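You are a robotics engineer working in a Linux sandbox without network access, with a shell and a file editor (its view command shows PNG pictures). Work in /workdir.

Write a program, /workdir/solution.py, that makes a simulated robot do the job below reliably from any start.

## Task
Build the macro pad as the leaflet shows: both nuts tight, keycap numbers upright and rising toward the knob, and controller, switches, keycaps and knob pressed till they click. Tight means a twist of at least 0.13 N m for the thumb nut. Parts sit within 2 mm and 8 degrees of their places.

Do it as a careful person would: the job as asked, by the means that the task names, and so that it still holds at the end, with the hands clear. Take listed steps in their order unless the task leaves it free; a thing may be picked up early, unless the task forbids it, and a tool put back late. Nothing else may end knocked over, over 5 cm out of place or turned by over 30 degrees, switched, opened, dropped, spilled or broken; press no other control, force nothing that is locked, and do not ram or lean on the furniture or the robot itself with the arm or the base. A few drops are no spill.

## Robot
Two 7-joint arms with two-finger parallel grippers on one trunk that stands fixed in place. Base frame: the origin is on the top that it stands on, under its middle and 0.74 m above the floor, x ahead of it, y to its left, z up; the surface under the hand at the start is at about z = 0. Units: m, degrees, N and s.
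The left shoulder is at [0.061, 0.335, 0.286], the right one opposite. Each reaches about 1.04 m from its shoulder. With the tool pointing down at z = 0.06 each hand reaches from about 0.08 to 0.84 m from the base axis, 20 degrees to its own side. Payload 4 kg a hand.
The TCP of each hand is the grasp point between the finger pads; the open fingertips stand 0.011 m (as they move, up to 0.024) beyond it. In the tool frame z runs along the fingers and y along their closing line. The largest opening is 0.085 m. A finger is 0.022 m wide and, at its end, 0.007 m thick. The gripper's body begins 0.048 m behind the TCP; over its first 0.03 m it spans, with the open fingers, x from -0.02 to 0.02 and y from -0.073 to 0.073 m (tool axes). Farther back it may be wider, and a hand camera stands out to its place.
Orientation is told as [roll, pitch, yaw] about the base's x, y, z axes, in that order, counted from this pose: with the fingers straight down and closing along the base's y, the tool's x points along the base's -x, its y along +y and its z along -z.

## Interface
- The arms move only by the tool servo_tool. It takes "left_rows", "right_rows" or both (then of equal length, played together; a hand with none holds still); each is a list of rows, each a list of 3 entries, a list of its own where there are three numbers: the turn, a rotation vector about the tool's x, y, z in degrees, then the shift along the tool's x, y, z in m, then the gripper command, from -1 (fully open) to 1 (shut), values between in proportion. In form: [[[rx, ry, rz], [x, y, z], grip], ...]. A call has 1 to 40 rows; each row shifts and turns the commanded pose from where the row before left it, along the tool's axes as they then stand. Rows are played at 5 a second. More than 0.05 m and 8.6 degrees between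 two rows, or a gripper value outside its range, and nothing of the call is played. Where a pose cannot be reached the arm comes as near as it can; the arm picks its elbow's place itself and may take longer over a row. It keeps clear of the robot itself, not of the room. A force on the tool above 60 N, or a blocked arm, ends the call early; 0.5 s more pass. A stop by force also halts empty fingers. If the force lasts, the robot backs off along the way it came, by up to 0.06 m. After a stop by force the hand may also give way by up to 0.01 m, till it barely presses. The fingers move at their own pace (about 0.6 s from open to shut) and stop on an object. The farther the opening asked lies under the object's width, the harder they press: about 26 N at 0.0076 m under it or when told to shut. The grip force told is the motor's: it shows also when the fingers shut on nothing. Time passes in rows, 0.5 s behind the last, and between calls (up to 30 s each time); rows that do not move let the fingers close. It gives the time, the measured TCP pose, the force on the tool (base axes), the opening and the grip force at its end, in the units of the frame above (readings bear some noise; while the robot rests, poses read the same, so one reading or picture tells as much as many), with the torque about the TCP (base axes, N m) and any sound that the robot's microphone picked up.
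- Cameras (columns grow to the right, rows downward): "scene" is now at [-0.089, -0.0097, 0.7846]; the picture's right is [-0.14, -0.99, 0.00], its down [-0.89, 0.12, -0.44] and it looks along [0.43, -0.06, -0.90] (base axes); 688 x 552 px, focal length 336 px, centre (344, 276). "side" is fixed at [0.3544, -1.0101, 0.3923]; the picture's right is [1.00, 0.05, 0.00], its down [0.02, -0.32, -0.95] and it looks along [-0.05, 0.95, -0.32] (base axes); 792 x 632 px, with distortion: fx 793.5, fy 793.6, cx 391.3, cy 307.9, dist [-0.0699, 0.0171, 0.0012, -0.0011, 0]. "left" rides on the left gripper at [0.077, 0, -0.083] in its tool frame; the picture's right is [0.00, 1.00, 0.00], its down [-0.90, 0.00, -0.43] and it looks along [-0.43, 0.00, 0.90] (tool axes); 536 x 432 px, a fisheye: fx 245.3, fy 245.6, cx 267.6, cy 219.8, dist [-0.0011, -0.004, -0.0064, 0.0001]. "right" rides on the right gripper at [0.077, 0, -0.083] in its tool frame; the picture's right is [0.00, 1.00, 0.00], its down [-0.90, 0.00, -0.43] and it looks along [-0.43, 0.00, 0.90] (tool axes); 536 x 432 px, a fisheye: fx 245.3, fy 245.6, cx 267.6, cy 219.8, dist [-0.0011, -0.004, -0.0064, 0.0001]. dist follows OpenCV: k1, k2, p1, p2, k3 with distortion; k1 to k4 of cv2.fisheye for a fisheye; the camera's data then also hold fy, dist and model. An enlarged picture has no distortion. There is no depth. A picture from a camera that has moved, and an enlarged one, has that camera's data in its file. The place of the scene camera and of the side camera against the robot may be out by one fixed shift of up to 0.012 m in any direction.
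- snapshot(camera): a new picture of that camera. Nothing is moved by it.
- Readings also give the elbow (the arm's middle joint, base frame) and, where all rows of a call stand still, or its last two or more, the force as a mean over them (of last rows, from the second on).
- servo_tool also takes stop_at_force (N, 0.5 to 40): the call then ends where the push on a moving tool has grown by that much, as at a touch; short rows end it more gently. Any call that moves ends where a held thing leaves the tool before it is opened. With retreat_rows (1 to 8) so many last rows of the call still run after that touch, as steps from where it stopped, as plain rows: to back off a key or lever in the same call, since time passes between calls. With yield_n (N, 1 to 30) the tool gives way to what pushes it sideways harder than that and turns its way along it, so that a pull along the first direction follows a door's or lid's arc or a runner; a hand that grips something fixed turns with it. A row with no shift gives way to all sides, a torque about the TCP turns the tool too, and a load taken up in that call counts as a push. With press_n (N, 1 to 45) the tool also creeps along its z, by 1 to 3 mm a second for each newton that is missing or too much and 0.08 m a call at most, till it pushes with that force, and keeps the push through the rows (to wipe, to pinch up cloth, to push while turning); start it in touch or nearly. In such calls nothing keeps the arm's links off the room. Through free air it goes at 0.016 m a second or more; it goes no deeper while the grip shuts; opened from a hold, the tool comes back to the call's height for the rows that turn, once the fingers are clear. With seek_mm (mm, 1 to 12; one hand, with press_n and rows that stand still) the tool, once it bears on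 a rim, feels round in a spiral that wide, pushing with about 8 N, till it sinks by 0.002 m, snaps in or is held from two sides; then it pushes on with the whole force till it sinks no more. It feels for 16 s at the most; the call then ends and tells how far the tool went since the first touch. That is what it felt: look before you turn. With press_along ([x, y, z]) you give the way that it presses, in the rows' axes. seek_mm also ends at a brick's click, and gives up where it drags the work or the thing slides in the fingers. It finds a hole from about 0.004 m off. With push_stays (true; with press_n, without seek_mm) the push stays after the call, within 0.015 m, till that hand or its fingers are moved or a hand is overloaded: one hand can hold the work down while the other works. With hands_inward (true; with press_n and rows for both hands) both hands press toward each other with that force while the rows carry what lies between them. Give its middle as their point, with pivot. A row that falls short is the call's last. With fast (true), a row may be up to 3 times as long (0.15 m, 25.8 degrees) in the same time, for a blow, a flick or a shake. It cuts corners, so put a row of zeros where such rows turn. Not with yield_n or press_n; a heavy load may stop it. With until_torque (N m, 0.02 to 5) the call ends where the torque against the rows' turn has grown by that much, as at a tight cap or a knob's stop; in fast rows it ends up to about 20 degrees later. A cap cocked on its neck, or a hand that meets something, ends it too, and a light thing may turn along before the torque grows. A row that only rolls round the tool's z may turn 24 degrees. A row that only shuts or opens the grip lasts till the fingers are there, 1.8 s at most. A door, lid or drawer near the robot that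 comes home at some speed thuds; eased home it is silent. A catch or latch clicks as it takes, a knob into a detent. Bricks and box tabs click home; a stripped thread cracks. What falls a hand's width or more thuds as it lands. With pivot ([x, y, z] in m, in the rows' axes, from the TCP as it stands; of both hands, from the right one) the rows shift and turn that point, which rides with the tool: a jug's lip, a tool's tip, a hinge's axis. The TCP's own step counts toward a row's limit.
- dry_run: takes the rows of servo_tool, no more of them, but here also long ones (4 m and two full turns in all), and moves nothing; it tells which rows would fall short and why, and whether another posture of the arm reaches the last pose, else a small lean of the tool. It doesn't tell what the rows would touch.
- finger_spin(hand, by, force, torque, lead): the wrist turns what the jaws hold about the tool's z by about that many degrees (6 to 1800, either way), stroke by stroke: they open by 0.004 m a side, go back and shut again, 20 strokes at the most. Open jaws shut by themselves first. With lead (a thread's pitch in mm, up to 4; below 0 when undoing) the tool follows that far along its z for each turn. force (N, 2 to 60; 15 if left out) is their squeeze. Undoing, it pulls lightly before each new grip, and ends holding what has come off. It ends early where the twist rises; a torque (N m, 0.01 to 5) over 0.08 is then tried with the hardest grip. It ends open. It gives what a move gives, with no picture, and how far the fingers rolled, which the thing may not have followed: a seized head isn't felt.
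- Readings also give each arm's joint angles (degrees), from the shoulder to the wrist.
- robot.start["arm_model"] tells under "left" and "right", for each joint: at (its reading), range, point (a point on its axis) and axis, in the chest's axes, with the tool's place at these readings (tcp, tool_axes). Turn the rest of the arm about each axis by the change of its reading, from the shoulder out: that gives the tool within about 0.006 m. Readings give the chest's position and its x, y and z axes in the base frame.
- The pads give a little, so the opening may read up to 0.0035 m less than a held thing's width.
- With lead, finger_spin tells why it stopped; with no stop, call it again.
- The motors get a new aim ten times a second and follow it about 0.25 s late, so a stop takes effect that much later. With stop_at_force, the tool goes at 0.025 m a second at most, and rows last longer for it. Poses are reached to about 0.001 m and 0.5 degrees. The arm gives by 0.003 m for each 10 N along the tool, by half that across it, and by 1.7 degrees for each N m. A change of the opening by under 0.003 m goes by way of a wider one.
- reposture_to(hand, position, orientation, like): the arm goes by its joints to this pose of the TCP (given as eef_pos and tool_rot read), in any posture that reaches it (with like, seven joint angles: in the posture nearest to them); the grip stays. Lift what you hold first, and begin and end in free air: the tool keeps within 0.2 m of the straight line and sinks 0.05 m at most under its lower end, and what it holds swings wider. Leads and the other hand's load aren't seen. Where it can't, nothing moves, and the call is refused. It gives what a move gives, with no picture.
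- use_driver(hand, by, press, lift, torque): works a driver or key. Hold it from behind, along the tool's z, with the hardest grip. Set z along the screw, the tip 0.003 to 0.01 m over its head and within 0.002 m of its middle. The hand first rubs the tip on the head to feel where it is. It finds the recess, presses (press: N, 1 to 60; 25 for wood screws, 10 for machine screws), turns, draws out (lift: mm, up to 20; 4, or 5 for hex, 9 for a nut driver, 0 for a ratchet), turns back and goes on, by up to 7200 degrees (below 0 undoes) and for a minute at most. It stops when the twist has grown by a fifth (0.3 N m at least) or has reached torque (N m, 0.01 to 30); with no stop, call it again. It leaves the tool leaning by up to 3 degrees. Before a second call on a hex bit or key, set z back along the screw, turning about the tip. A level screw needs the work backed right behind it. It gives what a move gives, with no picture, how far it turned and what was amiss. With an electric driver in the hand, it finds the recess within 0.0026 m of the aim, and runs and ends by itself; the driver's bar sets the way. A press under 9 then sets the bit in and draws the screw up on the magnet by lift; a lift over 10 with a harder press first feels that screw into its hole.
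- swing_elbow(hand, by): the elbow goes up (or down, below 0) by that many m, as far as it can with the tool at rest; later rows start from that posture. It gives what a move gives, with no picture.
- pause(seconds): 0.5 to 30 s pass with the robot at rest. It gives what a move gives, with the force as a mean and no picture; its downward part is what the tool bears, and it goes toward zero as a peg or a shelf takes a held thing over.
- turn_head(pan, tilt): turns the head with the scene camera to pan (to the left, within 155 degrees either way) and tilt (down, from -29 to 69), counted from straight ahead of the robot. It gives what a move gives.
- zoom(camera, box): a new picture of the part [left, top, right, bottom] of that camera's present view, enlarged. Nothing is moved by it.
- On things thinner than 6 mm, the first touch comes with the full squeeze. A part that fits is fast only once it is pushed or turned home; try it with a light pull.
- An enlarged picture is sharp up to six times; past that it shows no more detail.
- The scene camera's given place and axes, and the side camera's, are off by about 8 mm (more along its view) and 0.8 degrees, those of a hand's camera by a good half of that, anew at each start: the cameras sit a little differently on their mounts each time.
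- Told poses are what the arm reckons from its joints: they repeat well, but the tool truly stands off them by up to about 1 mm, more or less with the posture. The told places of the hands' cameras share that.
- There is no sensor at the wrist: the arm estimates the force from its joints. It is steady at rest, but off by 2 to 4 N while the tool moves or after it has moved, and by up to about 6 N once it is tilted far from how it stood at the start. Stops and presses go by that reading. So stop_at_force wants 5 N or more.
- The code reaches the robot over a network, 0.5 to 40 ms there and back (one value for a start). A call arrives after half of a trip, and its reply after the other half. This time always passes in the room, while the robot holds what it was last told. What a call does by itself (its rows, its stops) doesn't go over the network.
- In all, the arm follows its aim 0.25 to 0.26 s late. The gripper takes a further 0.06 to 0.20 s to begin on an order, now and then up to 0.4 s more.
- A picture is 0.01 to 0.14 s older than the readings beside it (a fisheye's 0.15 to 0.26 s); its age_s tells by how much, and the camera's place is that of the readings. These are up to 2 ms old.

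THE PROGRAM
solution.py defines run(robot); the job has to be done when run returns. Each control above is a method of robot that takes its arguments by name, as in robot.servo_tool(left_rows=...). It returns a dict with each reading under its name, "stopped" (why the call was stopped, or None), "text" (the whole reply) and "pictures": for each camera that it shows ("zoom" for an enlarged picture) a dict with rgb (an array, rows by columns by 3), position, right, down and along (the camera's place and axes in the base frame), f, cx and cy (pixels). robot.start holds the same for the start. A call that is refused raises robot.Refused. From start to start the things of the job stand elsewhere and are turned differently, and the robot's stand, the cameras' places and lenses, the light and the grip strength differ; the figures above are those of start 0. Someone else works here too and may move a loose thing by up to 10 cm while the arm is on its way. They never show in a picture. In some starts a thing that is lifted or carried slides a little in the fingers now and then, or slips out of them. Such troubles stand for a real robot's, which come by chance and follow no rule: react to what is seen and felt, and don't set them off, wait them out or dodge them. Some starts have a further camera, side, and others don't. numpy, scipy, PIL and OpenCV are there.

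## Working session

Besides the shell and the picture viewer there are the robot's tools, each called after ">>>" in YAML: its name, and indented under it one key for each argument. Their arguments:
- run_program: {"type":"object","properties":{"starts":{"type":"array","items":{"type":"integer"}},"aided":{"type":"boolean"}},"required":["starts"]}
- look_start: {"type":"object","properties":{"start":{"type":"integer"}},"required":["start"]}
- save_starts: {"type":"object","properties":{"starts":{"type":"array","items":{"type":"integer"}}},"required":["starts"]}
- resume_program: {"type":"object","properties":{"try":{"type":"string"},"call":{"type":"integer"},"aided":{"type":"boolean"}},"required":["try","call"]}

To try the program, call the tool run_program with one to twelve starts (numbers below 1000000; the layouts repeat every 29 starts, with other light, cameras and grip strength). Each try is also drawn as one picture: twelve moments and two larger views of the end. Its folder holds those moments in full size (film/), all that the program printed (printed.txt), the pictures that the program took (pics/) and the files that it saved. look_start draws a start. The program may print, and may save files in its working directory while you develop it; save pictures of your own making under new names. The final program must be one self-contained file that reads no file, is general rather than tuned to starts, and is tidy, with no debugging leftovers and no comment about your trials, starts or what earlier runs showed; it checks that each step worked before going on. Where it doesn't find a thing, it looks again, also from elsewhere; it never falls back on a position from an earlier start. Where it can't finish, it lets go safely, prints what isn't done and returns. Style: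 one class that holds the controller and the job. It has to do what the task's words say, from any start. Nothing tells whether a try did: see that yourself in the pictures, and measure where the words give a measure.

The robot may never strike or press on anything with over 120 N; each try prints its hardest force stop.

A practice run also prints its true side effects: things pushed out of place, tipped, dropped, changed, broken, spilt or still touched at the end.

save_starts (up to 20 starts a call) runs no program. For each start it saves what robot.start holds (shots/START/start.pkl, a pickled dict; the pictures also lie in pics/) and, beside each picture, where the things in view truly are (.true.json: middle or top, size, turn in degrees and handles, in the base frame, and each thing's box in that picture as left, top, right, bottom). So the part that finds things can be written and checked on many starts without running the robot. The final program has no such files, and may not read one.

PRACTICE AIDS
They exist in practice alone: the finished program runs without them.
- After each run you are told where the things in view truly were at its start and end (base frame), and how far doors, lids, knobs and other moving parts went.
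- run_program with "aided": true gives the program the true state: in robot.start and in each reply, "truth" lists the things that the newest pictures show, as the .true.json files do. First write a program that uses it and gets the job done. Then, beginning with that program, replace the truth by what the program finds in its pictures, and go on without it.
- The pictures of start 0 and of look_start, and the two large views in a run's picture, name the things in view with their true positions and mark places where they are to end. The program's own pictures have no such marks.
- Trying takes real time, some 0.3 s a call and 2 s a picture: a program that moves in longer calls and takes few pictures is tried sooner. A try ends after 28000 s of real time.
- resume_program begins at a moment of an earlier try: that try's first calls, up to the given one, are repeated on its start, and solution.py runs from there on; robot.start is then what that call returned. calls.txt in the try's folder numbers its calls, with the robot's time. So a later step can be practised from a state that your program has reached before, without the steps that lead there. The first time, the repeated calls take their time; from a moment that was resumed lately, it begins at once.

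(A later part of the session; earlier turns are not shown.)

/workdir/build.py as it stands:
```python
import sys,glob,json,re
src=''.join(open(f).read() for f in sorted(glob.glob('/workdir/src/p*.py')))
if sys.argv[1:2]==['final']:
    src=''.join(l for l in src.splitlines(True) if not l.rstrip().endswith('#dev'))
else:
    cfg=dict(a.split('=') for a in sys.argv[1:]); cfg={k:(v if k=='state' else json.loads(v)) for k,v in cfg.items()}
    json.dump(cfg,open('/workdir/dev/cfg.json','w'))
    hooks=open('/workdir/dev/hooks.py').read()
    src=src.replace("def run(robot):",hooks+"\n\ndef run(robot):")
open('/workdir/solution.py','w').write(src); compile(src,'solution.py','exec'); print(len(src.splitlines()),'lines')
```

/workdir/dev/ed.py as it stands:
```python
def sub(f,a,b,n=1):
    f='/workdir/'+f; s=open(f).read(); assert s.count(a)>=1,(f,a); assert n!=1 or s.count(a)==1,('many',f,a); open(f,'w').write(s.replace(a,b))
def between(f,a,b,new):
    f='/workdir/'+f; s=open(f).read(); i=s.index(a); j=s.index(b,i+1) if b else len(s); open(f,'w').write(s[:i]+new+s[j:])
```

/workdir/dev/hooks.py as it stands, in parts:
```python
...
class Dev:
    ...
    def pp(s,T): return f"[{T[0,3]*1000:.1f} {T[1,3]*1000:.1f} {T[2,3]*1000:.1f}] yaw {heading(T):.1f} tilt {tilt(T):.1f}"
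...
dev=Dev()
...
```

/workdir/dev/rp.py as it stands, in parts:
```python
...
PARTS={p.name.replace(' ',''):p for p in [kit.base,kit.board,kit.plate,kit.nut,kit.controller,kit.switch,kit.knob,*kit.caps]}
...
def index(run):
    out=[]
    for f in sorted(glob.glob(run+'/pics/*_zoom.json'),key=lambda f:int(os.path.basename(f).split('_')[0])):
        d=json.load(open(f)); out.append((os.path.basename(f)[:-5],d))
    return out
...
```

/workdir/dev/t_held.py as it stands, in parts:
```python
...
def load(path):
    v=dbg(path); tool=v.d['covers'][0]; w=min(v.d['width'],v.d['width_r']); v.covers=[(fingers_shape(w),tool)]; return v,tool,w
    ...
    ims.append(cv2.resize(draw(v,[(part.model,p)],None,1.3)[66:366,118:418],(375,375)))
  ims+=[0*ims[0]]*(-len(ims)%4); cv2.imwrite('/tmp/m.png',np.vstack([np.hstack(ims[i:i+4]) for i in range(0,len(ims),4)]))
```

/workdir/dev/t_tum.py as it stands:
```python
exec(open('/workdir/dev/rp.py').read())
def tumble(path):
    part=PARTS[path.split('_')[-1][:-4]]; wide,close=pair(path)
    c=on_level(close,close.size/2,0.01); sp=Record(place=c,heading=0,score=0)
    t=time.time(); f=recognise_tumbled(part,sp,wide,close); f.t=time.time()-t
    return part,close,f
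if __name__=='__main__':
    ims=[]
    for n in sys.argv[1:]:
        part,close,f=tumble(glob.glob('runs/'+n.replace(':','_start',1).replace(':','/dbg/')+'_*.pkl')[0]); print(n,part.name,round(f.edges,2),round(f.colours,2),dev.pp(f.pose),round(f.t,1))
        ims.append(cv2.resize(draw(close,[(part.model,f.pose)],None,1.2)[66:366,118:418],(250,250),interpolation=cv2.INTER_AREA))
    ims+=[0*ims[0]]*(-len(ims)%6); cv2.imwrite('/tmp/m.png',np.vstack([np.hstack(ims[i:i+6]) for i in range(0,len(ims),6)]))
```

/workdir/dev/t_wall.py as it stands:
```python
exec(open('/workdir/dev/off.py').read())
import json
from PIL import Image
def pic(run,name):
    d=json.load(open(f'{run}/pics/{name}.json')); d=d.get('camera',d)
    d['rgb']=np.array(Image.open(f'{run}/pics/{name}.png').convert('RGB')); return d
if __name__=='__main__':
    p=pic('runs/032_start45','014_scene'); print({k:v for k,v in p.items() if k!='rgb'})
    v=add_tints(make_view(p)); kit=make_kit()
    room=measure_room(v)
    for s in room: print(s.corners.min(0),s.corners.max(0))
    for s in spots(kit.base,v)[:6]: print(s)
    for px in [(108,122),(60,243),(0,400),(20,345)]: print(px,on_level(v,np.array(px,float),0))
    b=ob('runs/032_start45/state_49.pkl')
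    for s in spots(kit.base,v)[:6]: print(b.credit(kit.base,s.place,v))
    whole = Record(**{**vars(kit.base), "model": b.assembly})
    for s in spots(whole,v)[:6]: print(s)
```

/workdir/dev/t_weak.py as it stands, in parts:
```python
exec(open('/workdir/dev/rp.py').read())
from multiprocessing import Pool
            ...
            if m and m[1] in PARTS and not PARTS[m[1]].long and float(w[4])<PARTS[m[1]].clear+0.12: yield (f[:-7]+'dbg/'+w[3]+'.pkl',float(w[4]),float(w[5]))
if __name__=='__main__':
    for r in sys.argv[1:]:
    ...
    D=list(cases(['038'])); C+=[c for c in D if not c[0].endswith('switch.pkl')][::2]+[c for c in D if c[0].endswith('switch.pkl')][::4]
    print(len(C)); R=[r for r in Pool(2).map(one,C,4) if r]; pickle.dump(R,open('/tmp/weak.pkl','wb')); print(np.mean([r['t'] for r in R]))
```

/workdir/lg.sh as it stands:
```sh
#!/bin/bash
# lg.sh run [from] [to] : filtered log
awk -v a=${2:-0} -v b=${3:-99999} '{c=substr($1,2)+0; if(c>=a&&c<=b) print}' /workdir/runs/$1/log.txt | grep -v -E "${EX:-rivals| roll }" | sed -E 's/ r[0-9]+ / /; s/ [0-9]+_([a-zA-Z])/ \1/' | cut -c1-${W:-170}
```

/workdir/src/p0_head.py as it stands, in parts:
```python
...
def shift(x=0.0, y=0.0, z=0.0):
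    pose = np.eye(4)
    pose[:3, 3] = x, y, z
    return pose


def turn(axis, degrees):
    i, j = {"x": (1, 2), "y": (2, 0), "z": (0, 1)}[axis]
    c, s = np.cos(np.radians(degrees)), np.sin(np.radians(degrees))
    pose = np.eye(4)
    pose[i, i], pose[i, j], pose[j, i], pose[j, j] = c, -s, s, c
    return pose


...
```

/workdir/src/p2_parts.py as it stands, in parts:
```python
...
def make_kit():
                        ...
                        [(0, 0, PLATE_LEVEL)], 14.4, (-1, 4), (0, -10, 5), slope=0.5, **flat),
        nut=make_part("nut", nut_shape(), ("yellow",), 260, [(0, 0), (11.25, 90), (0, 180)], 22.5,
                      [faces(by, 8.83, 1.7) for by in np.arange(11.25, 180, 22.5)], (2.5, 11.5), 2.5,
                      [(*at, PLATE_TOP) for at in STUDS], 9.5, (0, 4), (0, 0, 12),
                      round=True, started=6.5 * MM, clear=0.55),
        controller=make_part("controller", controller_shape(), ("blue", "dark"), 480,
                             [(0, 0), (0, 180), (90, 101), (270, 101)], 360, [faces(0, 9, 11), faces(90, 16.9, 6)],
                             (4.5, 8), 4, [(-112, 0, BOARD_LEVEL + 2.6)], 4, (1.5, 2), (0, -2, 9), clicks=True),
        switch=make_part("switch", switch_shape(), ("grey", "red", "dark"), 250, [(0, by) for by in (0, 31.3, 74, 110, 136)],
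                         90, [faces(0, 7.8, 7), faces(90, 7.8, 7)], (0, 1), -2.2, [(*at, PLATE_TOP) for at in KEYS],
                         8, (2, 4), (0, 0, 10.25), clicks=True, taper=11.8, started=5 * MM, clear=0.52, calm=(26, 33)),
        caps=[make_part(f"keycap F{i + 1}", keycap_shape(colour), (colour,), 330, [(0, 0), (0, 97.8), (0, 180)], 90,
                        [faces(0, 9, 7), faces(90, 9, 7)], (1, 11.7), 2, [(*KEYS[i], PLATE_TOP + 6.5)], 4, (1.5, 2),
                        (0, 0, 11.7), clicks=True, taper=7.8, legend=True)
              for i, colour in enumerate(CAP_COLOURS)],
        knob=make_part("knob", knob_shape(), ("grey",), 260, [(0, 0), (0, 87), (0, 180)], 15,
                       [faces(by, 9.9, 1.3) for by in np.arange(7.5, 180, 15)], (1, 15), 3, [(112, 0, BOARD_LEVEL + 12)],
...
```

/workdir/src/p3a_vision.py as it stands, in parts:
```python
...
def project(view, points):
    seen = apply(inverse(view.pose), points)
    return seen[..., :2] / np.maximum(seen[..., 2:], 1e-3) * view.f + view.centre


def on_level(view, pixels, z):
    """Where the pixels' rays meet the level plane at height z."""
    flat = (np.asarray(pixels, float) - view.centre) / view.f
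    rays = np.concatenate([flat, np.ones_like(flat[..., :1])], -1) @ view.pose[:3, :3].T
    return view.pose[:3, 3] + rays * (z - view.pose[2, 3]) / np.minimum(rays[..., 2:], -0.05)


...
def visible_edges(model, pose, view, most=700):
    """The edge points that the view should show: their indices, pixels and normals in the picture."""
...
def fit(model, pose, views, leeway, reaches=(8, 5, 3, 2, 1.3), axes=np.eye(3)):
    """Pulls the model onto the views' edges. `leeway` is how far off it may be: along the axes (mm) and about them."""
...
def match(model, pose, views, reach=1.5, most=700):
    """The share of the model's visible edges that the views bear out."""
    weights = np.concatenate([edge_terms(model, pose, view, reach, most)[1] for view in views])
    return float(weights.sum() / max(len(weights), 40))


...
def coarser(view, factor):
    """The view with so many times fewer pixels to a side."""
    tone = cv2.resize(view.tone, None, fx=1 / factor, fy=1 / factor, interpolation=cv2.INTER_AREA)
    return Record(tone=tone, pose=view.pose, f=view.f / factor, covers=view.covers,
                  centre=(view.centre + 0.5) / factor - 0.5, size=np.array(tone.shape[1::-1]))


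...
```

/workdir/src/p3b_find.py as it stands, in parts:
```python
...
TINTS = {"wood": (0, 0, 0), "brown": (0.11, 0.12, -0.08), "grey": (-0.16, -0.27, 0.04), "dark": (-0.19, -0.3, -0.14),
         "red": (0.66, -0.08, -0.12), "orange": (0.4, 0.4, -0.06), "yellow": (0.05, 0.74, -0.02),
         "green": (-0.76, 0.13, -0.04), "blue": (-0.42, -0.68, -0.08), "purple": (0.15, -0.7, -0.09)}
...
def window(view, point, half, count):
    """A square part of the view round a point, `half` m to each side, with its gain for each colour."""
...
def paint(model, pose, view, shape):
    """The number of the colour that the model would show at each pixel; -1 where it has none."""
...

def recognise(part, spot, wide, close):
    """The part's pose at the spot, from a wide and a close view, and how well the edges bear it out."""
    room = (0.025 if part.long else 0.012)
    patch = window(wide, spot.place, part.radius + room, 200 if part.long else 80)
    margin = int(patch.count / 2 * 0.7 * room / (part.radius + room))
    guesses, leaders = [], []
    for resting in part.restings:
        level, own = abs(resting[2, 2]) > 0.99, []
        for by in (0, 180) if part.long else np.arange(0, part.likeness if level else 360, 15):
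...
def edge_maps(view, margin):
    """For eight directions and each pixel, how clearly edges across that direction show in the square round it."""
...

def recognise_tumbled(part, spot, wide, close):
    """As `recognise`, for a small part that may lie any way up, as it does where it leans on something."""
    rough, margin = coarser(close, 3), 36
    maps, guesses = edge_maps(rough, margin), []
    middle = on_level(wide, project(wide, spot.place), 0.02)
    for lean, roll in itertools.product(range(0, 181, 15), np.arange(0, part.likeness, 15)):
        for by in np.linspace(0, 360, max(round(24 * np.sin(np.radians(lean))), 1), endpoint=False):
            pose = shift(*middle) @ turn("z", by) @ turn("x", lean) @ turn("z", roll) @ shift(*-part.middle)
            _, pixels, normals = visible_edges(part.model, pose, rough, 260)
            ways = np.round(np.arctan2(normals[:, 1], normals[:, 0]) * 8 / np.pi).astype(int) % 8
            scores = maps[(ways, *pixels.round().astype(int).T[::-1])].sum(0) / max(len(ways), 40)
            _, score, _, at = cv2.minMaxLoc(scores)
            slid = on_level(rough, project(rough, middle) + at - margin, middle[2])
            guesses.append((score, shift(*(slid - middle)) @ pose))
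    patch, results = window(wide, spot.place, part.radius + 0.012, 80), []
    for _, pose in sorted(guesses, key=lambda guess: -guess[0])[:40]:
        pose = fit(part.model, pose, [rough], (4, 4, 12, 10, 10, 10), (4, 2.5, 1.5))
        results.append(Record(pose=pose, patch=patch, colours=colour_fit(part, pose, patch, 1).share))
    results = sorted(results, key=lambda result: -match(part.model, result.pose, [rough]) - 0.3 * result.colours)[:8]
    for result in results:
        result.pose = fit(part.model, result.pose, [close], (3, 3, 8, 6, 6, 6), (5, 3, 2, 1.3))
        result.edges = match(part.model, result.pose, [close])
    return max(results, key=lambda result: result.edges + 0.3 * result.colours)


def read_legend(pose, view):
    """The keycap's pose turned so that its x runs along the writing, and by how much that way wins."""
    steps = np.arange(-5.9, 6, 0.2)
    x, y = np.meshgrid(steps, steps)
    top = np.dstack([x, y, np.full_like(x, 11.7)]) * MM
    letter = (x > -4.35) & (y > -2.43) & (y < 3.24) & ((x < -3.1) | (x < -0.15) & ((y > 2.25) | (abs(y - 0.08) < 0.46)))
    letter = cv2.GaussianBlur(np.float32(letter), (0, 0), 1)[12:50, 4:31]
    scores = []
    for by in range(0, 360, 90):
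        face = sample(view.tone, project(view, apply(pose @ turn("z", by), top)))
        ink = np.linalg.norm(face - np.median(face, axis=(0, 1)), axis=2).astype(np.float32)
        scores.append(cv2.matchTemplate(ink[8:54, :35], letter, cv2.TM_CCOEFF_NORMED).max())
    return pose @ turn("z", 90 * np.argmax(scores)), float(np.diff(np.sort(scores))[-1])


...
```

```bash
cd /workdir; cat /tmp/bash_jobs.1000/b82931e496af/stdout /tmp/bash_jobs.1000/b82931e496af/stderr; cat > /tmp/w2.py <<'EOF'
exec(open('/workdir/dev/rp.py').read())
R=pickle.load(open('/tmp/weak.pkl','rb'))
S=[r for r in R if r['te']>max(r['e'],r['clear'])+0.01 and r['tc']>0.1]
S.sort(key=lambda r:-(r['te']-max(r['e'],r['clear'])))
ims=[]
for i,r in enumerate(S):
    print(i,r['path'][14:].replace('/dbg',''),*(f"{r[k]:.2f}" for k in('e','c','te','tc')),dev.pp(r['tp']))
    im=r['im'].copy(); cv2.putText(im,str(i),(4,16),0,0.6,(255,255,255),2); ims.append(im)
ims+=[0*ims[0]]*(-len(ims)%8); cv2.imwrite('/tmp/m.png',np.vstack([np.hstack(ims[i:i+8]) for i in range(0,len(ims),8)]))
EOF
python3 /tmp/w2.py
```

```text
317
1.7326529605155487

real	9m41.213s
user	18m39.986s
sys	0m3.243s
0 029_start18/416_nut.pkl 0.59 0.66 0.86 0.62 [424.6 -5.2 32.7] yaw 13.4 tilt 15.9
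1 029_start18/452_nut.pkl 0.60 0.64 0.87 0.61 [424.7 -5.2 32.9] yaw 12.6 tilt 16.4
2 029_start18/398_nut.pkl 0.59 0.66 0.86 0.62 [425.0 -5.2 33.0] yaw 12.8 tilt 16.3
3 029_start18/470_nut.pkl 0.61 0.66 0.88 0.60 [424.9 -5.3 32.8] yaw 12.7 tilt 16.4
4 038_start118/642_nut.pkl 0.56 0.51 0.81 0.51 [346.4 23.9 30.4] yaw -166.8 tilt 13.5
5 029_start18/434_nut.pkl 0.63 0.65 0.87 0.61 [424.9 -5.3 32.7] yaw 12.7 tilt 16.4
6 038_start116/263_nut.pkl 0.42 0.59 0.77 0.60 [174.0 62.5 35.2] yaw -21.6 tilt 146.7
7 038_start92/740_switch.pkl 0.18 0.46 0.73 0.26 [295.0 -35.9 7.0] yaw -1.7 tilt 174.7
8 029_start18/379_nut.pkl 0.65 0.66 0.85 0.61 [424.8 -5.1 32.8] yaw 12.7 tilt 16.4
9 038_start62/656_switch.pkl 0.35 0.48 0.71 0.34 [319.9 68.0 9.2] yaw 7.4 tilt 154.1
10 038_start105/1550_keycapF5.pkl 0.46 0.54 0.76 0.56 [144.4 120.9 29.9] yaw -112.7 tilt 39.8
11 038_start118/699_nut.pkl 0.58 0.58 0.76 0.48 [348.5 29.7 29.5] yaw -121.1 tilt 12.8
12 038_start117/1914_knob.pkl 0.30 0.41 0.67 0.11 [552.0 -79.2 -2.0] yaw -84.3 tilt 88.4
13 038_start118/680_nut.pkl 0.52 0.45 0.71 0.36 [346.2 31.6 29.8] yaw -55.4 tilt 12.3
14 038_start119/1331_switch.pkl 0.39 0.78 0.67 0.79 [225.1 8.1 26.2] yaw 5.4 tilt 0.3
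15 038_start118/628_nut.pkl 0.62 0.60 0.75 0.57 [347.0 23.7 29.7] yaw -8.4 tilt 13.6
16 038_start92/2550_switch.pkl 0.38 0.38 0.65 0.50 [283.3 -184.7 -26.7] yaw 88.8 tilt 150.2
17 029_start10/918_switch.pkl 0.44 0.48 0.64 0.39 [73.7 -69.1 8.3] yaw 69.3 tilt 82.9
18 029_start8/866_switch.pkl 0.30 0.49 0.64 0.40 [499.2 115.9 40.0] yaw 83.7 tilt 83.8
19 038_start118/603_nut.pkl 0.54 0.52 0.67 0.52 [347.4 24.2 31.2] yaw 14.2 tilt 13.6
20 029_start17/821_switch.pkl 0.31 0.51 0.63 0.25 [483.4 203.0 25.2] yaw -103.1 tilt 96.4
21 038_start105/1637_keycapF5.pkl 0.39 0.46 0.69 0.49 [143.8 119.6 30.7] yaw -24.7 tilt 40.2
22 038_start118/771_nut.pkl 0.56 0.50 0.66 0.49 [342.5 37.5 30.2] yaw 15.0 tilt 11.8
23 038_start74/972_switch.pkl 0.32 0.44 0.62 0.69 [142.8 369.0 9.3] yaw 132.4 tilt 31.6
24 038_start119/1228_switch.pkl 0.23 0.38 0.61 0.23 [500.8 40.0 5.6] yaw 128.8 tilt 44.4
25 038_start133/1541_knob.pkl 0.28 0.32 0.58 0.19 [500.9 -133.1 -4.3] yaw -87.9 tilt 90.1
26 029_start17/1301_knob.pkl 0.31 0.47 0.58 0.37 [473.4 -119.6 28.4] yaw 92.0 tilt 90.5
27 029_start8/845_switch.pkl 0.23 0.44 0.60 0.20 [499.4 103.5 25.2] yaw -104.9 tilt 97.3
28 038_start119/1185_switch.pkl 0.20 0.64 0.60 0.33 [210.8 -24.2 19.1] yaw 86.5 tilt 97.1
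29 029_start8/838_switch.pkl 0.20 0.58 0.60 0.42 [277.4 122.8 0.8] yaw 18.8 tilt 102.1
30 038_start92/2448_switch.pkl 0.42 0.51 0.59 0.37 [537.7 141.7 15.9] yaw 92.7 tilt 74.4
31 029_start15/787_switch.pkl 0.20 0.44 0.58 0.31 [244.4 49.3 8.0] yaw -157.6 tilt 127.4
32 029_start15/892_switch.pkl 0.20 0.60 0.58 0.30 [248.2 50.7 10.6] yaw -159.4 tilt 123.8
33 038_start117/1907_knob.pkl 0.40 0.25 0.55 0.11 [356.2 -161.4 9.1] yaw 35.2 tilt 85.7
34 038_start118/853_nut.pkl 0.63 0.54 0.68 0.54 [343.9 41.4 29.9] yaw -73.8 tilt 11.3
35 038_start133/1535_knob.pkl 0.15 0.53 0.55 0.37 [560.9 245.6 64.9] yaw -2.5 tilt 87.1
36 029_start17/829_switch.pkl 0.33 0.42 0.56 0.28 [489.8 -86.3 14.9] yaw 93.5 tilt 84.9
37 029_start9/819_switch.pkl 0.28 0.62 0.56 0.51 [562.1 -72.0 18.9] yaw 33.9 tilt 106.9
38 038_start99/931_switch.pkl 0.29 0.46 0.55 0.36 [210.4 1.4 44.1] yaw 75.0 tilt 101.8
39 038_start133/173_nut.pkl 0.64 0.60 0.67 0.60 [333.6 -253.1 -0.3] yaw 44.2 tilt 6.3
40 029_start17/1339_knob.pkl 0.24 0.25 0.53 0.24 [360.0 382.8 17.1] yaw -179.6 tilt 83.4
41 029_start15/993_switch.pkl 0.35 0.41 0.55 0.24 [332.8 63.9 29.9] yaw -57.8 tilt 68.5
42 038_start92/2057_switch.pkl 0.55 0.49 0.57 0.48 [388.8 -739.1 13.1] yaw -175.5 tilt 129.2
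43 038_start119/1374_switch.pkl 0.23 0.61 0.54 0.18 [220.4 -124.3 16.9] yaw 66.9 tilt 94.5
44 038_start133/1579_knob.pkl 0.28 0.19 0.52 0.17 [365.7 -649.7 26.4] yaw 90.9 tilt 112.2
45 038_start133/522_controller.pkl 0.16 -0.02 0.60 0.41 [268.3 -172.5 38.5] yaw 164.8 tilt 114.5
46 038_start133/1071_switch.pkl 0.32 0.42 0.53 0.24 [496.1 -88.8 21.6] yaw -93.8 tilt 96.6
47 038_start92/2730_keycapF3.pkl 0.69 0.66 0.70 0.63 [448.9 -355.1 4.0] yaw -31.1 tilt 2.9
48 029_start17/1295_knob.pkl 0.16 0.50 0.51 0.44 [512.4 243.2 27.9] yaw 92.0 tilt 62.7
49 038_start92/2039_switch.pkl 0.41 0.44 0.53 0.43 [289.2 -175.4 -3.7] yaw 177.9 tilt 169.4
```

View /tmp/m.png

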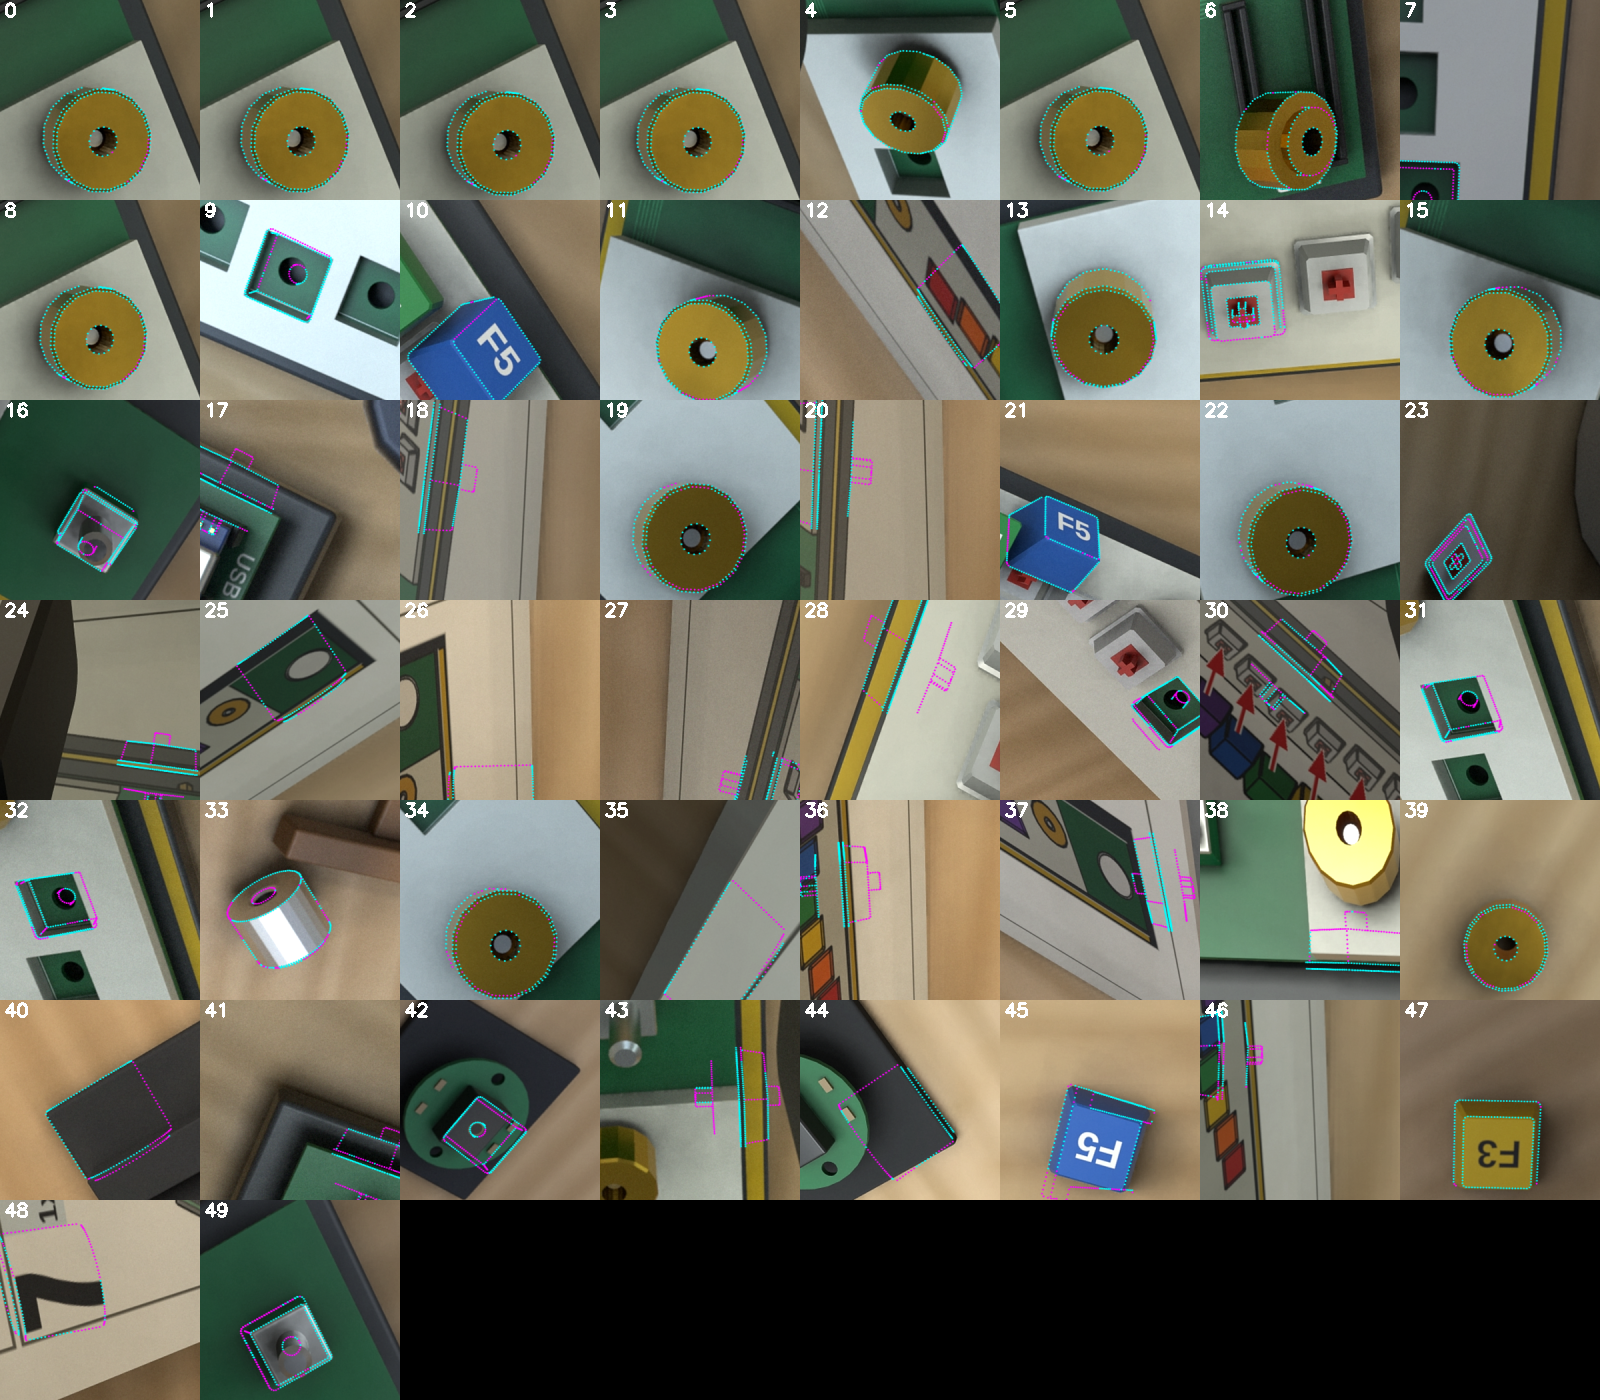

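```bash
cd /workdir; cat > /tmp/e2.py <<'EOF'
exec(open('/workdir/dev/ed.py').read())
f='src/p3b_find.py'
between(f,'''    patch, results = window(wide, spot.place, part.radius + 0.012, 80), []
''','''def read_legend''','''    patch, results = window(wide, spot.place, part.radius + 0.012, 80), []
    for _, pose in sorted(guesses, key=lambda guess: -guess[0])[:40]:
        pose = fit(part.model, pose, [rough], (4, 4, 12, 10, 10, 10), (4, 2.5, 1.5))
        results.append(Record(pose=pose, patch=patch, colours=chief_colour_fit(part, pose, patch)))
    results = sorted(results, key=lambda result: -match(part.model, result.pose, [rough]) - 0.3 * result.colours)[:8]
    for result in results:
        result.pose = fit(part.model, result.pose, [close], (3, 3, 8, 6, 6, 6), (5, 3, 2, 1.3))
        result.edges = match(part.model, result.pose, [close])
    return max(results, key=lambda result: result.edges + 0.3 * result.colours)


''')
sub(f,'''def recognise(part, spot, wide, close):''','''def chief_colour_fit(part, pose, patch):
    """How well the window shows the first of the part's colours where the pose puts it."""
    number = list(TINTS).index(part.colours[0])
    there = paint(part.model, pose, patch, (patch.count,) * 2) == number
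    return float(patch.gains[number][there].sum() / max(there.sum(), 40))


def recognise(part, spot, wide, close):''')
sub('src/p2_parts.py','("grey", "red", "dark")','("red", "grey", "dark")')
EOF
python3 /tmp/e2.py; python3 build.py >/dev/null; cat > /tmp/w3.py <<'EOF'
import sys; sys.argv=sys.argv[:1]
src=open('/workdir/dev/t_weak.py').read().replace("if __name__=='__main__':","if 0:"); exec(src)
R=pickle.load(open('/tmp/weak.pkl','rb'))
S=[r for r in R if r['te']>max(r['e'],r['clear'])+0.01 and r['tc']>0.1 and r['name']!='knob']
C=[(r['path'],) for r in S if '029_start18' not in r['path']]+[(f,) for n in ['117/dbg/586','92/dbg/68?','119/dbg/10[0-4]?'] for f in glob.glob('/workdir/runs/038_start'+n+'_*.pkl') if f.split('_')[-1][:-4] in PARTS]
R=[r for r in Pool(2).map(one,C,2) if r]; R.sort(key=lambda r:-r['tc']); ims=[]
for i,r in enumerate(R):
    print(i,r['path'][14:].replace('/dbg',''),*(f"{r[k]:.2f}" for k in('e','c','te','tc')),dev.pp(r['tp']))
    im=r['im'].copy(); cv2.putText(im,str(i),(4,16),0,0.6,(255,255,255),2); ims.append(im)
ims=ims[:24]; ims+=[0*ims[0]]*(-len(ims)%8); cv2.imwrite('/tmp/m.png',np.vstack([np.hstack(ims[i:i+8]) for i in range(0,len(ims),8)]))
EOF
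export OMP_NUM_THREADS=1; python3 /tmp/w3.py
```

```text
0 038_start92/2730_keycapF3.pkl 0.69 0.66 0.70 0.61 [448.9 -355.1 4.0] yaw 58.9 tilt 2.9
1 038_start133/173_nut.pkl 0.64 0.60 0.67 0.60 [333.6 -253.1 -0.3] yaw 44.2 tilt 6.3
2 038_start116/263_nut.pkl 0.42 0.59 0.77 0.60 [174.0 62.5 35.2] yaw -21.6 tilt 146.7
3 038_start118/628_nut.pkl 0.62 0.60 0.75 0.57 [347.0 23.7 29.7] yaw -8.4 tilt 13.6
4 038_start133/522_controller.pkl 0.16 -0.02 0.60 0.57 [268.3 -172.5 38.5] yaw 164.8 tilt 114.5
5 038_start105/1550_keycapF5.pkl 0.46 0.54 0.76 0.56 [144.4 120.9 29.9] yaw -112.7 tilt 39.8
6 038_start118/853_nut.pkl 0.63 0.54 0.68 0.51 [343.9 41.4 29.9] yaw -73.8 tilt 11.3
7 038_start118/603_nut.pkl 0.54 0.52 0.67 0.50 [347.4 24.2 31.2] yaw 14.2 tilt 13.6
8 038_start118/642_nut.pkl 0.56 0.51 0.81 0.50 [346.4 23.9 30.4] yaw -166.8 tilt 13.5
9 038_start105/1637_keycapF5.pkl 0.39 0.46 0.69 0.47 [143.8 119.6 30.7] yaw -24.7 tilt 40.2
10 038_start118/771_nut.pkl 0.56 0.50 0.66 0.46 [342.5 37.5 30.2] yaw 15.0 tilt 11.8
11 038_start118/699_nut.pkl 0.58 0.58 0.76 0.46 [348.5 29.7 29.5] yaw -121.1 tilt 12.8
12 038_start119/1331_switch.pkl 0.39 0.78 0.67 0.42 [225.1 8.1 26.2] yaw 5.4 tilt 0.3
13 038_start74/972_switch.pkl 0.32 0.44 0.62 0.38 [142.8 369.0 9.3] yaw 132.4 tilt 31.6
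14 038_start118/680_nut.pkl 0.52 0.45 0.71 0.34 [346.2 31.6 29.8] yaw -55.4 tilt 12.3
15 038_start92/689_switch.pkl 0.67 0.66 0.67 0.31 [404.8 -21.6 8.7] yaw 79.9 tilt 30.0
16 029_start8/866_switch.pkl 0.30 0.49 0.64 0.20 [499.2 115.9 40.0] yaw 83.7 tilt 83.8
17 029_start10/918_switch.pkl 0.44 0.48 0.64 0.00 [73.7 -69.1 8.3] yaw 69.3 tilt 82.9
18 029_start15/787_switch.pkl 0.20 0.44 0.58 0.00 [244.4 49.3 8.0] yaw -157.6 tilt 127.4
19 029_start15/892_switch.pkl 0.20 0.60 0.58 0.00 [248.2 50.7 10.6] yaw -159.4 tilt 123.8
20 029_start15/993_switch.pkl 0.35 0.41 0.55 0.00 [332.8 63.9 29.9] yaw -57.8 tilt 68.5
21 029_start17/829_switch.pkl 0.33 0.42 0.56 0.00 [489.8 -86.3 14.9] yaw 93.5 tilt 84.9
22 029_start8/838_switch.pkl 0.20 0.58 0.58 0.00 [278.1 122.1 -0.5] yaw 23.1 tilt 103.2
23 029_start9/819_switch.pkl 0.28 0.62 0.56 0.00 [562.1 -72.0 18.9] yaw 33.9 tilt 106.9
24 038_start119/1185_switch.pkl 0.20 0.64 0.60 0.00 [210.8 -24.2 19.1] yaw 86.5 tilt 97.1
25 038_start119/1374_switch.pkl 0.23 0.61 0.59 0.00 [214.3 -121.5 12.4] yaw 95.0 tilt 97.6
26 038_start62/656_switch.pkl 0.35 0.48 0.71 0.00 [319.9 68.0 9.2] yaw 7.5 tilt 154.0
27 038_start92/740_switch.pkl 0.18 0.46 0.73 0.00 [295.0 -35.9 7.0] yaw -1.7 tilt 174.7
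28 038_start92/2039_switch.pkl 0.41 0.44 0.53 0.00 [289.2 -175.4 -3.7] yaw 177.9 tilt 169.4
29 038_start92/2057_switch.pkl 0.55 0.49 0.57 0.00 [388.8 -739.1 13.1] yaw -175.5 tilt 129.2
30 038_start92/2550_switch.pkl 0.38 0.38 0.61 0.00 [287.0 -182.1 -9.9] yaw -1.7 tilt 179.5
31 038_start99/931_switch.pkl 0.29 0.46 0.45 0.00 [197.6 -5.0 18.6] yaw -1.4 tilt 152.4
32 038_start117/586_switch.pkl 0.22 0.72 0.72 0.00 [282.4 28.8 10.4] yaw -175.2 tilt 159.4
33 038_start92/685_switch.pkl 0.21 0.57 0.25 0.00 [321.2 -387.3 36.5] yaw 139.5 tilt 158.1
34 038_start119/1017_switch.pkl 0.06 0.67 0.26 0.00 [243.0 567.6 20.3] yaw -93.2 tilt 46.3
35 038_start119/1045_switch.pkl 0.16 0.50 0.29 0.00 [675.2 503.7 17.3] yaw 127.9 tilt 40.7
36 038_start119/1000_switch.pkl 0.15 0.72 0.31 0.00 [13.9 300.0 18.5] yaw 94.2 tilt 90.0
37 038_start119/1012_switch.pkl 0.08 0.54 0.27 0.00 [369.9 569.2 15.9] yaw -178.7 tilt 42.0
38 038_start119/1046_switch.pkl 0.13 0.49 0.27 0.00 [675.2 331.9 16.9] yaw 85.7 tilt 40.2
39 038_start119/1018_switch.pkl 0.11 0.76 0.25 0.00 [339.9 573.4 14.2] yaw -167.1 tilt 46.5
40 038_start119/1030_switch.pkl 0.30 -0.91 0.49 0.00 [248.9 -47.4 20.1] yaw 102.2 tilt 142.0
41 038_start119/1019_switch.pkl 0.12 0.61 0.26 0.00 [367.3 576.4 11.1] yaw -168.7 tilt 47.1
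42 038_start119/1029_switch.pkl 0.22 0.77 0.39 0.00 [19.0 -6.2 7.3] yaw -159.3 tilt 78.1
43 038_start119/1013_switch.pkl 0.13 0.73 0.25 0.00 [175.1 569.1 15.6] yaw -127.9 tilt 43.6
44 038_start119/1037_switch.pkl 0.33 0.49 0.50 -0.00 [-22.8 -118.2 20.5] yaw 120.8 tilt 154.5
45 038_start133/1071_switch.pkl 0.32 0.42 0.53 -0.01 [488.9 -77.0 15.5] yaw 92.1 tilt 84.5
46 038_start119/1228_switch.pkl 0.23 0.38 0.61 -0.01 [500.8 40.0 5.6] yaw 128.8 tilt 44.4
47 029_start17/821_switch.pkl 0.31 0.51 0.63 -0.02 [483.4 203.0 25.2] yaw -103.1 tilt 96.4
48 038_start119/1035_switch.pkl 0.27 0.61 0.33 -0.02 [19.2 -38.4 20.3] yaw -93.1 tilt 45.5
49 038_start119/1047_switch.pkl 0.18 0.49 0.30 -0.03 [674.7 542.3 17.6] yaw 92.8 tilt 40.4
50 038_start119/1028_switch.pkl 0.18 0.41 0.48 -0.05 [16.6 -13.6 15.4] yaw -163.6 tilt 79.3
51 038_start92/2448_switch.pkl 0.42 0.51 0.59 -0.06 [537.7 141.7 15.9] yaw 92.7 tilt 74.4
52 029_start8/845_switch.pkl 0.23 0.44 0.60 -0.13 [499.4 103.5 25.2] yaw -104.9 tilt 97.3
53 038_start119/1036_switch.pkl 0.10 0.39 0.29 -0.16 [47.6 46.6 19.0] yaw 18.9 tilt 43.4
```

View /tmp/m.png

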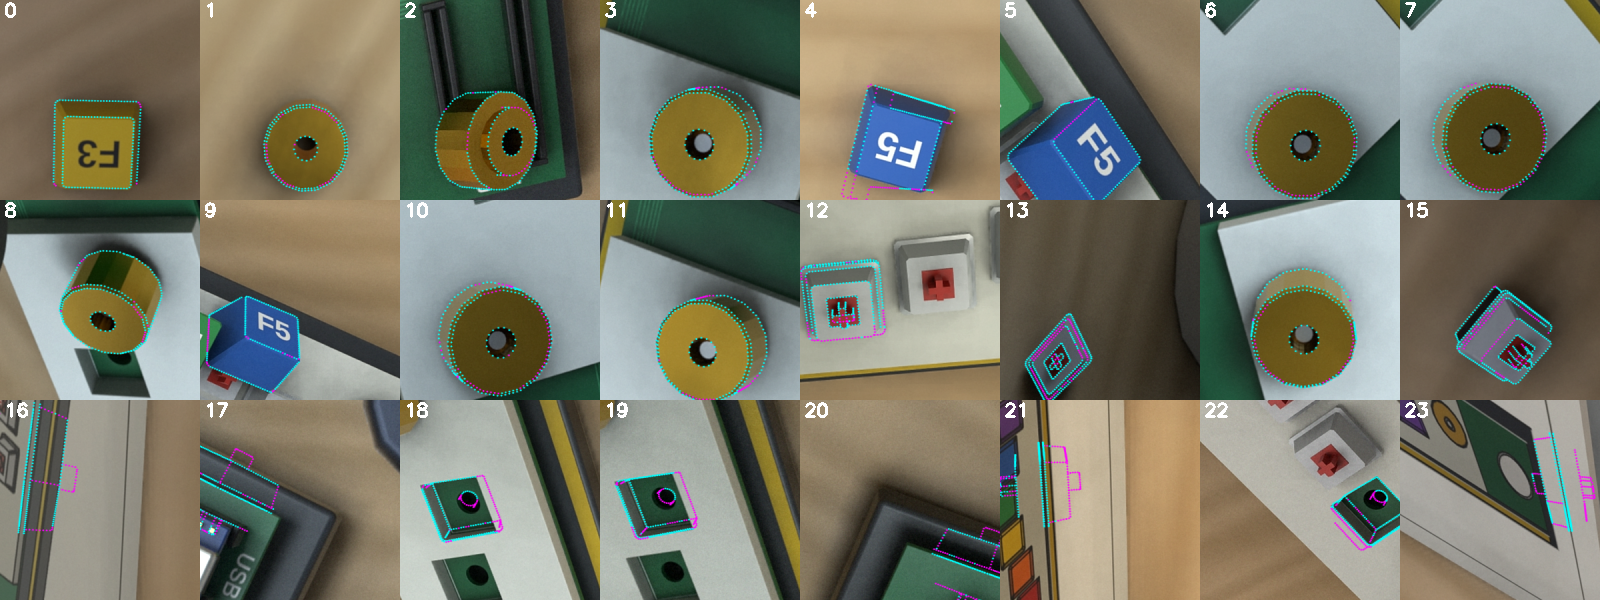

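```bash
cd /workdir; cat > /tmp/e3.py <<'EOF'
exec(open('/workdir/dev/ed.py').read())
f='src/p3b_find.py'
between(f,'''def recognise_tumbled(''','''def read_legend''','''def recognise_tumbled(part, spot, wide, close):
    """As `recognise`, for a small part that may lie any way up, as it does where it leans on something."""
    rough, margin, patch = coarser(close, 3), 36, window(wide, spot.place, part.radius + 0.012, 80)
    maps, guesses = edge_maps(rough, margin), []
    middle = on_level(wide, project(wide, spot.place), 0.02)

    def judged(pose, edges):
        colours = chief_colour_fit(part, pose, patch)
        return Record(pose=pose, patch=patch, edges=edges, colours=colours, score=edges + min(colours, 0.3))

    def refined(guess, view, leeway, reaches):
        pose = fit(part.model, guess.pose, [view], leeway, reaches)
        return judged(pose, match(part.model, pose, [view]))

    def best(results, count):
        return sorted(results, key=lambda result: -result.score)[:count]

    for lean, roll in itertools.product(range(0, 181, 15), np.arange(0, part.likeness, 15)):
        for by in np.linspace(0, 360, max(round(24 * np.sin(np.radians(lean))), 1), endpoint=False):
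            pose = shift(*middle) @ turn("z", by) @ turn("x", lean) @ turn("z", roll) @ shift(*-part.middle)
            _, pixels, normals = visible_edges(part.model, pose, rough, 260)
            ways = np.round(np.arctan2(normals[:, 1], normals[:, 0]) * 8 / np.pi).astype(int) % 8
            scores = maps[(ways, *pixels.round().astype(int).T[::-1])].sum(0) / max(len(ways), 40)
            _, edges, _, at = cv2.minMaxLoc(scores)
            slid = on_level(rough, project(rough, middle) + at - margin, middle[2])
            guesses.append(judged(shift(*(slid - middle)) @ pose, edges))
    guesses = [refined(guess, rough, (4, 4, 12, 10, 10, 10), (4, 2.5, 1.5)) for guess in best(guesses, 40)]
    return best([refined(guess, close, (3, 3, 8, 6, 6, 6), (5, 3, 2, 1.3)) for guess in best(guesses, 8)], 1)[0]


''')
EOF
python3 /tmp/e3.py; python3 build.py >/dev/null; sed -i "s#\[(f,) for n in \['117/dbg/586','92/dbg/68?','119/dbg/10\[0-4\]?'\]#[(f,) for n in ['117/dbg/58?']#" /tmp/w3.py; export OMP_NUM_THREADS=1; python3 /tmp/w3.py | head -32
```

```text
0 038_start133/173_nut.pkl 0.64 0.60 0.67 0.65 [333.6 -253.1 -0.3] yaw 44.2 tilt 6.3
1 038_start92/2730_keycapF3.pkl 0.69 0.66 0.70 0.64 [448.9 -355.1 4.1] yaw 58.9 tilt 2.9
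2 038_start116/263_nut.pkl 0.42 0.59 0.77 0.60 [174.0 62.5 35.2] yaw -21.6 tilt 146.7
3 038_start105/1550_keycapF5.pkl 0.46 0.54 0.76 0.56 [144.4 120.9 29.9] yaw -112.7 tilt 39.8
4 038_start133/522_controller.pkl 0.16 -0.02 0.60 0.56 [268.3 -172.5 38.5] yaw 164.8 tilt 114.5
5 038_start118/853_nut.pkl 0.63 0.54 0.68 0.52 [343.9 41.4 29.9] yaw -95.6 tilt 11.1
6 038_start118/628_nut.pkl 0.62 0.60 0.76 0.50 [347.1 23.6 29.7] yaw -99.0 tilt 14.2
7 038_start105/1637_keycapF5.pkl 0.39 0.46 0.69 0.48 [143.8 119.6 30.7] yaw -24.7 tilt 40.2
8 038_start118/603_nut.pkl 0.54 0.52 0.67 0.48 [347.4 24.2 31.3] yaw -98.6 tilt 13.7
9 038_start118/699_nut.pkl 0.58 0.58 0.76 0.46 [348.5 29.7 29.5] yaw -121.1 tilt 12.8
10 038_start118/642_nut.pkl 0.56 0.51 0.81 0.45 [346.4 24.0 30.5] yaw -55.2 tilt 13.6
11 038_start119/1185_switch.pkl 0.20 0.64 0.29 0.45 [230.8 -32.3 30.7] yaw 101.7 tilt 54.2
12 038_start133/1071_switch.pkl 0.32 0.42 0.46 0.44 [495.8 -60.7 19.1] yaw 2.6 tilt 25.1
13 038_start118/771_nut.pkl 0.56 0.50 0.66 0.43 [342.5 37.5 30.2] yaw 15.0 tilt 11.8
14 038_start119/1331_switch.pkl 0.39 0.78 0.68 0.41 [225.1 8.1 26.1] yaw -84.6 tilt 0.3
15 029_start8/838_switch.pkl 0.20 0.58 0.41 0.38 [261.5 133.3 19.0] yaw -97.7 tilt 101.9
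16 038_start74/972_switch.pkl 0.32 0.44 0.62 0.37 [142.9 369.2 9.7] yaw 132.4 tilt 31.5
17 029_start17/829_switch.pkl 0.33 0.42 0.37 0.36 [495.6 -64.7 24.6] yaw 7.6 tilt 14.2
18 038_start118/680_nut.pkl 0.52 0.45 0.71 0.36 [346.2 31.6 29.8] yaw -55.4 tilt 12.3
19 038_start92/2448_switch.pkl 0.42 0.51 0.53 0.29 [541.3 138.4 17.5] yaw 87.6 tilt 82.2
20 029_start8/845_switch.pkl 0.23 0.44 0.42 0.23 [500.0 99.5 24.3] yaw 73.9 tilt 107.1
21 029_start8/866_switch.pkl 0.30 0.49 0.64 0.20 [499.2 115.9 40.0] yaw 83.7 tilt 83.8
22 029_start10/918_switch.pkl 0.44 0.48 0.64 0.00 [73.7 -69.1 8.3] yaw 69.3 tilt 82.9
23 029_start15/787_switch.pkl 0.20 0.44 0.58 0.00 [244.4 49.4 7.8] yaw -157.8 tilt 127.7
24 029_start15/892_switch.pkl 0.20 0.60 0.58 0.00 [248.2 50.7 10.6] yaw -159.4 tilt 123.8
25 029_start15/993_switch.pkl 0.35 0.41 0.55 0.00 [332.8 63.9 29.9] yaw -57.8 tilt 68.5
26 029_start9/819_switch.pkl 0.28 0.62 0.56 0.00 [562.1 -72.0 18.9] yaw 33.9 tilt 106.9
27 038_start119/1374_switch.pkl 0.23 0.61 0.59 0.00 [214.3 -121.5 12.4] yaw 95.0 tilt 97.6
28 038_start62/656_switch.pkl 0.35 0.48 0.71 0.00 [319.9 68.0 9.2] yaw 7.5 tilt 154.0
29 038_start92/740_switch.pkl 0.18 0.46 0.73 0.00 [295.0 -35.9 7.0] yaw -1.7 tilt 174.7
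30 038_start92/2039_switch.pkl 0.41 0.44 0.53 0.00 [289.2 -175.4 -3.7] yaw 177.9 tilt 169.4
31 038_start92/2057_switch.pkl 0.55 0.49 0.57 0.00 [388.8 -739.1 13.1] yaw -175.5 tilt 129.2
```

View /tmp/m.png

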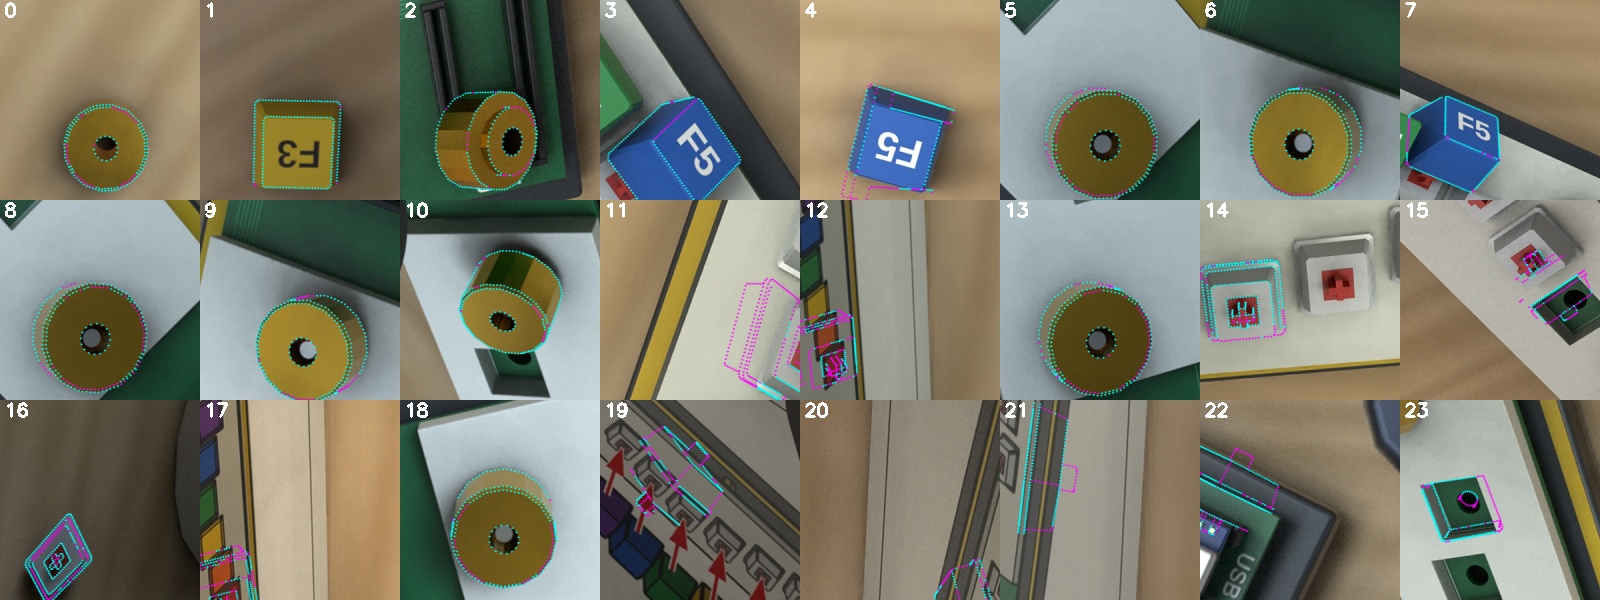

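```bash
cd /workdir; export OMP_NUM_THREADS=1; ./lg.sh 038_start117 565 600; ls runs/038_start117/dbg | grep -E '^(58|59|6[0-9])[0-9]_switch.pkl'; python3 dev/t_tum.py 038:117:586 038:117:585 038:117:587 2>&1 | tail -4
```

```text
c566 t777 down None [0.11 -0.08 0.06] (0.300 -0.600 1.100)
c567 t778 shut 0.013 45.200 (-1.100 -0.400 3.300)
c572 t782 held 0.752 [-0.57 -0.23 0.55] [-0.27 -0.65 -0.13] 0.013
c572 t782 seating 0.227 0.002 0.044 [54 27 0 118 -1 33 34] 178.784
c572 t782 via [-44 24 -45 141 8 10 35] [5 25 -12 123 14 26 34]
c575 t792 STOP reposture_to DROP the held thing left the tool (([0.28 0.02 0.09] [52.10 27.50 -1.80 118.20 0.60 33.20 33]) ([0.40 -0.33 0.66] [-1.80 -4.80 -1.20 49.70 -0.
c582 t798 pad 0.674 [0.40 -0.38 0.29] [286.3 -2.0 0.1] yaw -87.2 tilt 0.3
c582 t798 seated 0.441 [-0.9 0.3 -3.2] yaw 0.1 tilt 1.8
c582 t798 off [-0.86 0.27 -3.22] 1.799 0.103
c586 t801 switch 0.160 0.703 0.226 [278.6 12.0 17.7] yaw -104.9 tilt 72.1
c587 t801 switch 0.267 0.670 0.173 [311.1 19.9 8.2] yaw -87.3 tilt 105.5
c588 t801 switch 0.214 0.625 0.316 [264.4 83.4 7.9] yaw 93.6 tilt 21.7
c592 t812 switch 0.887 0.698 0.687 [347.5 227.7 20.7] yaw 73.7 tilt 0.1
c592 t812 grasp left seat (254 0) 0 0.800 0.000 0.263 0.062 [20 22 0 130 -0 28 87]
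c596 t817 close 0.703 [347.1 227.5 20.7] yaw 73.8 tilt 0.5
c600 t821 down None [0.16 -0.03 -0.62] (-0.800 0.000 1.600)
586_switch.pkl
587_switch.pkl
588_switch.pkl
592_switch.pkl
646_switch.pkl
660_switch.pkl
676_switch.pkl
  File "/workdir/dev/t_tum.py", line 10, in <module>
    part,close,f=tumble(glob.glob('runs/'+n.replace(':','_start',1).replace(':','/dbg/')+'_*.pkl')[0]); print(n,part.name,round(f.edges,2),round(f.colours,2),dev.pp(f.pose),round(f.t,1))
                        ~~~~~~~~~~~~~~~~~~~~~~~~~~~~~~~~~~~~~~~~~~~~~~~~~~~~~~~~~~~~~~~~~~~~~~~~~~^^^
IndexError: list index out of range
```

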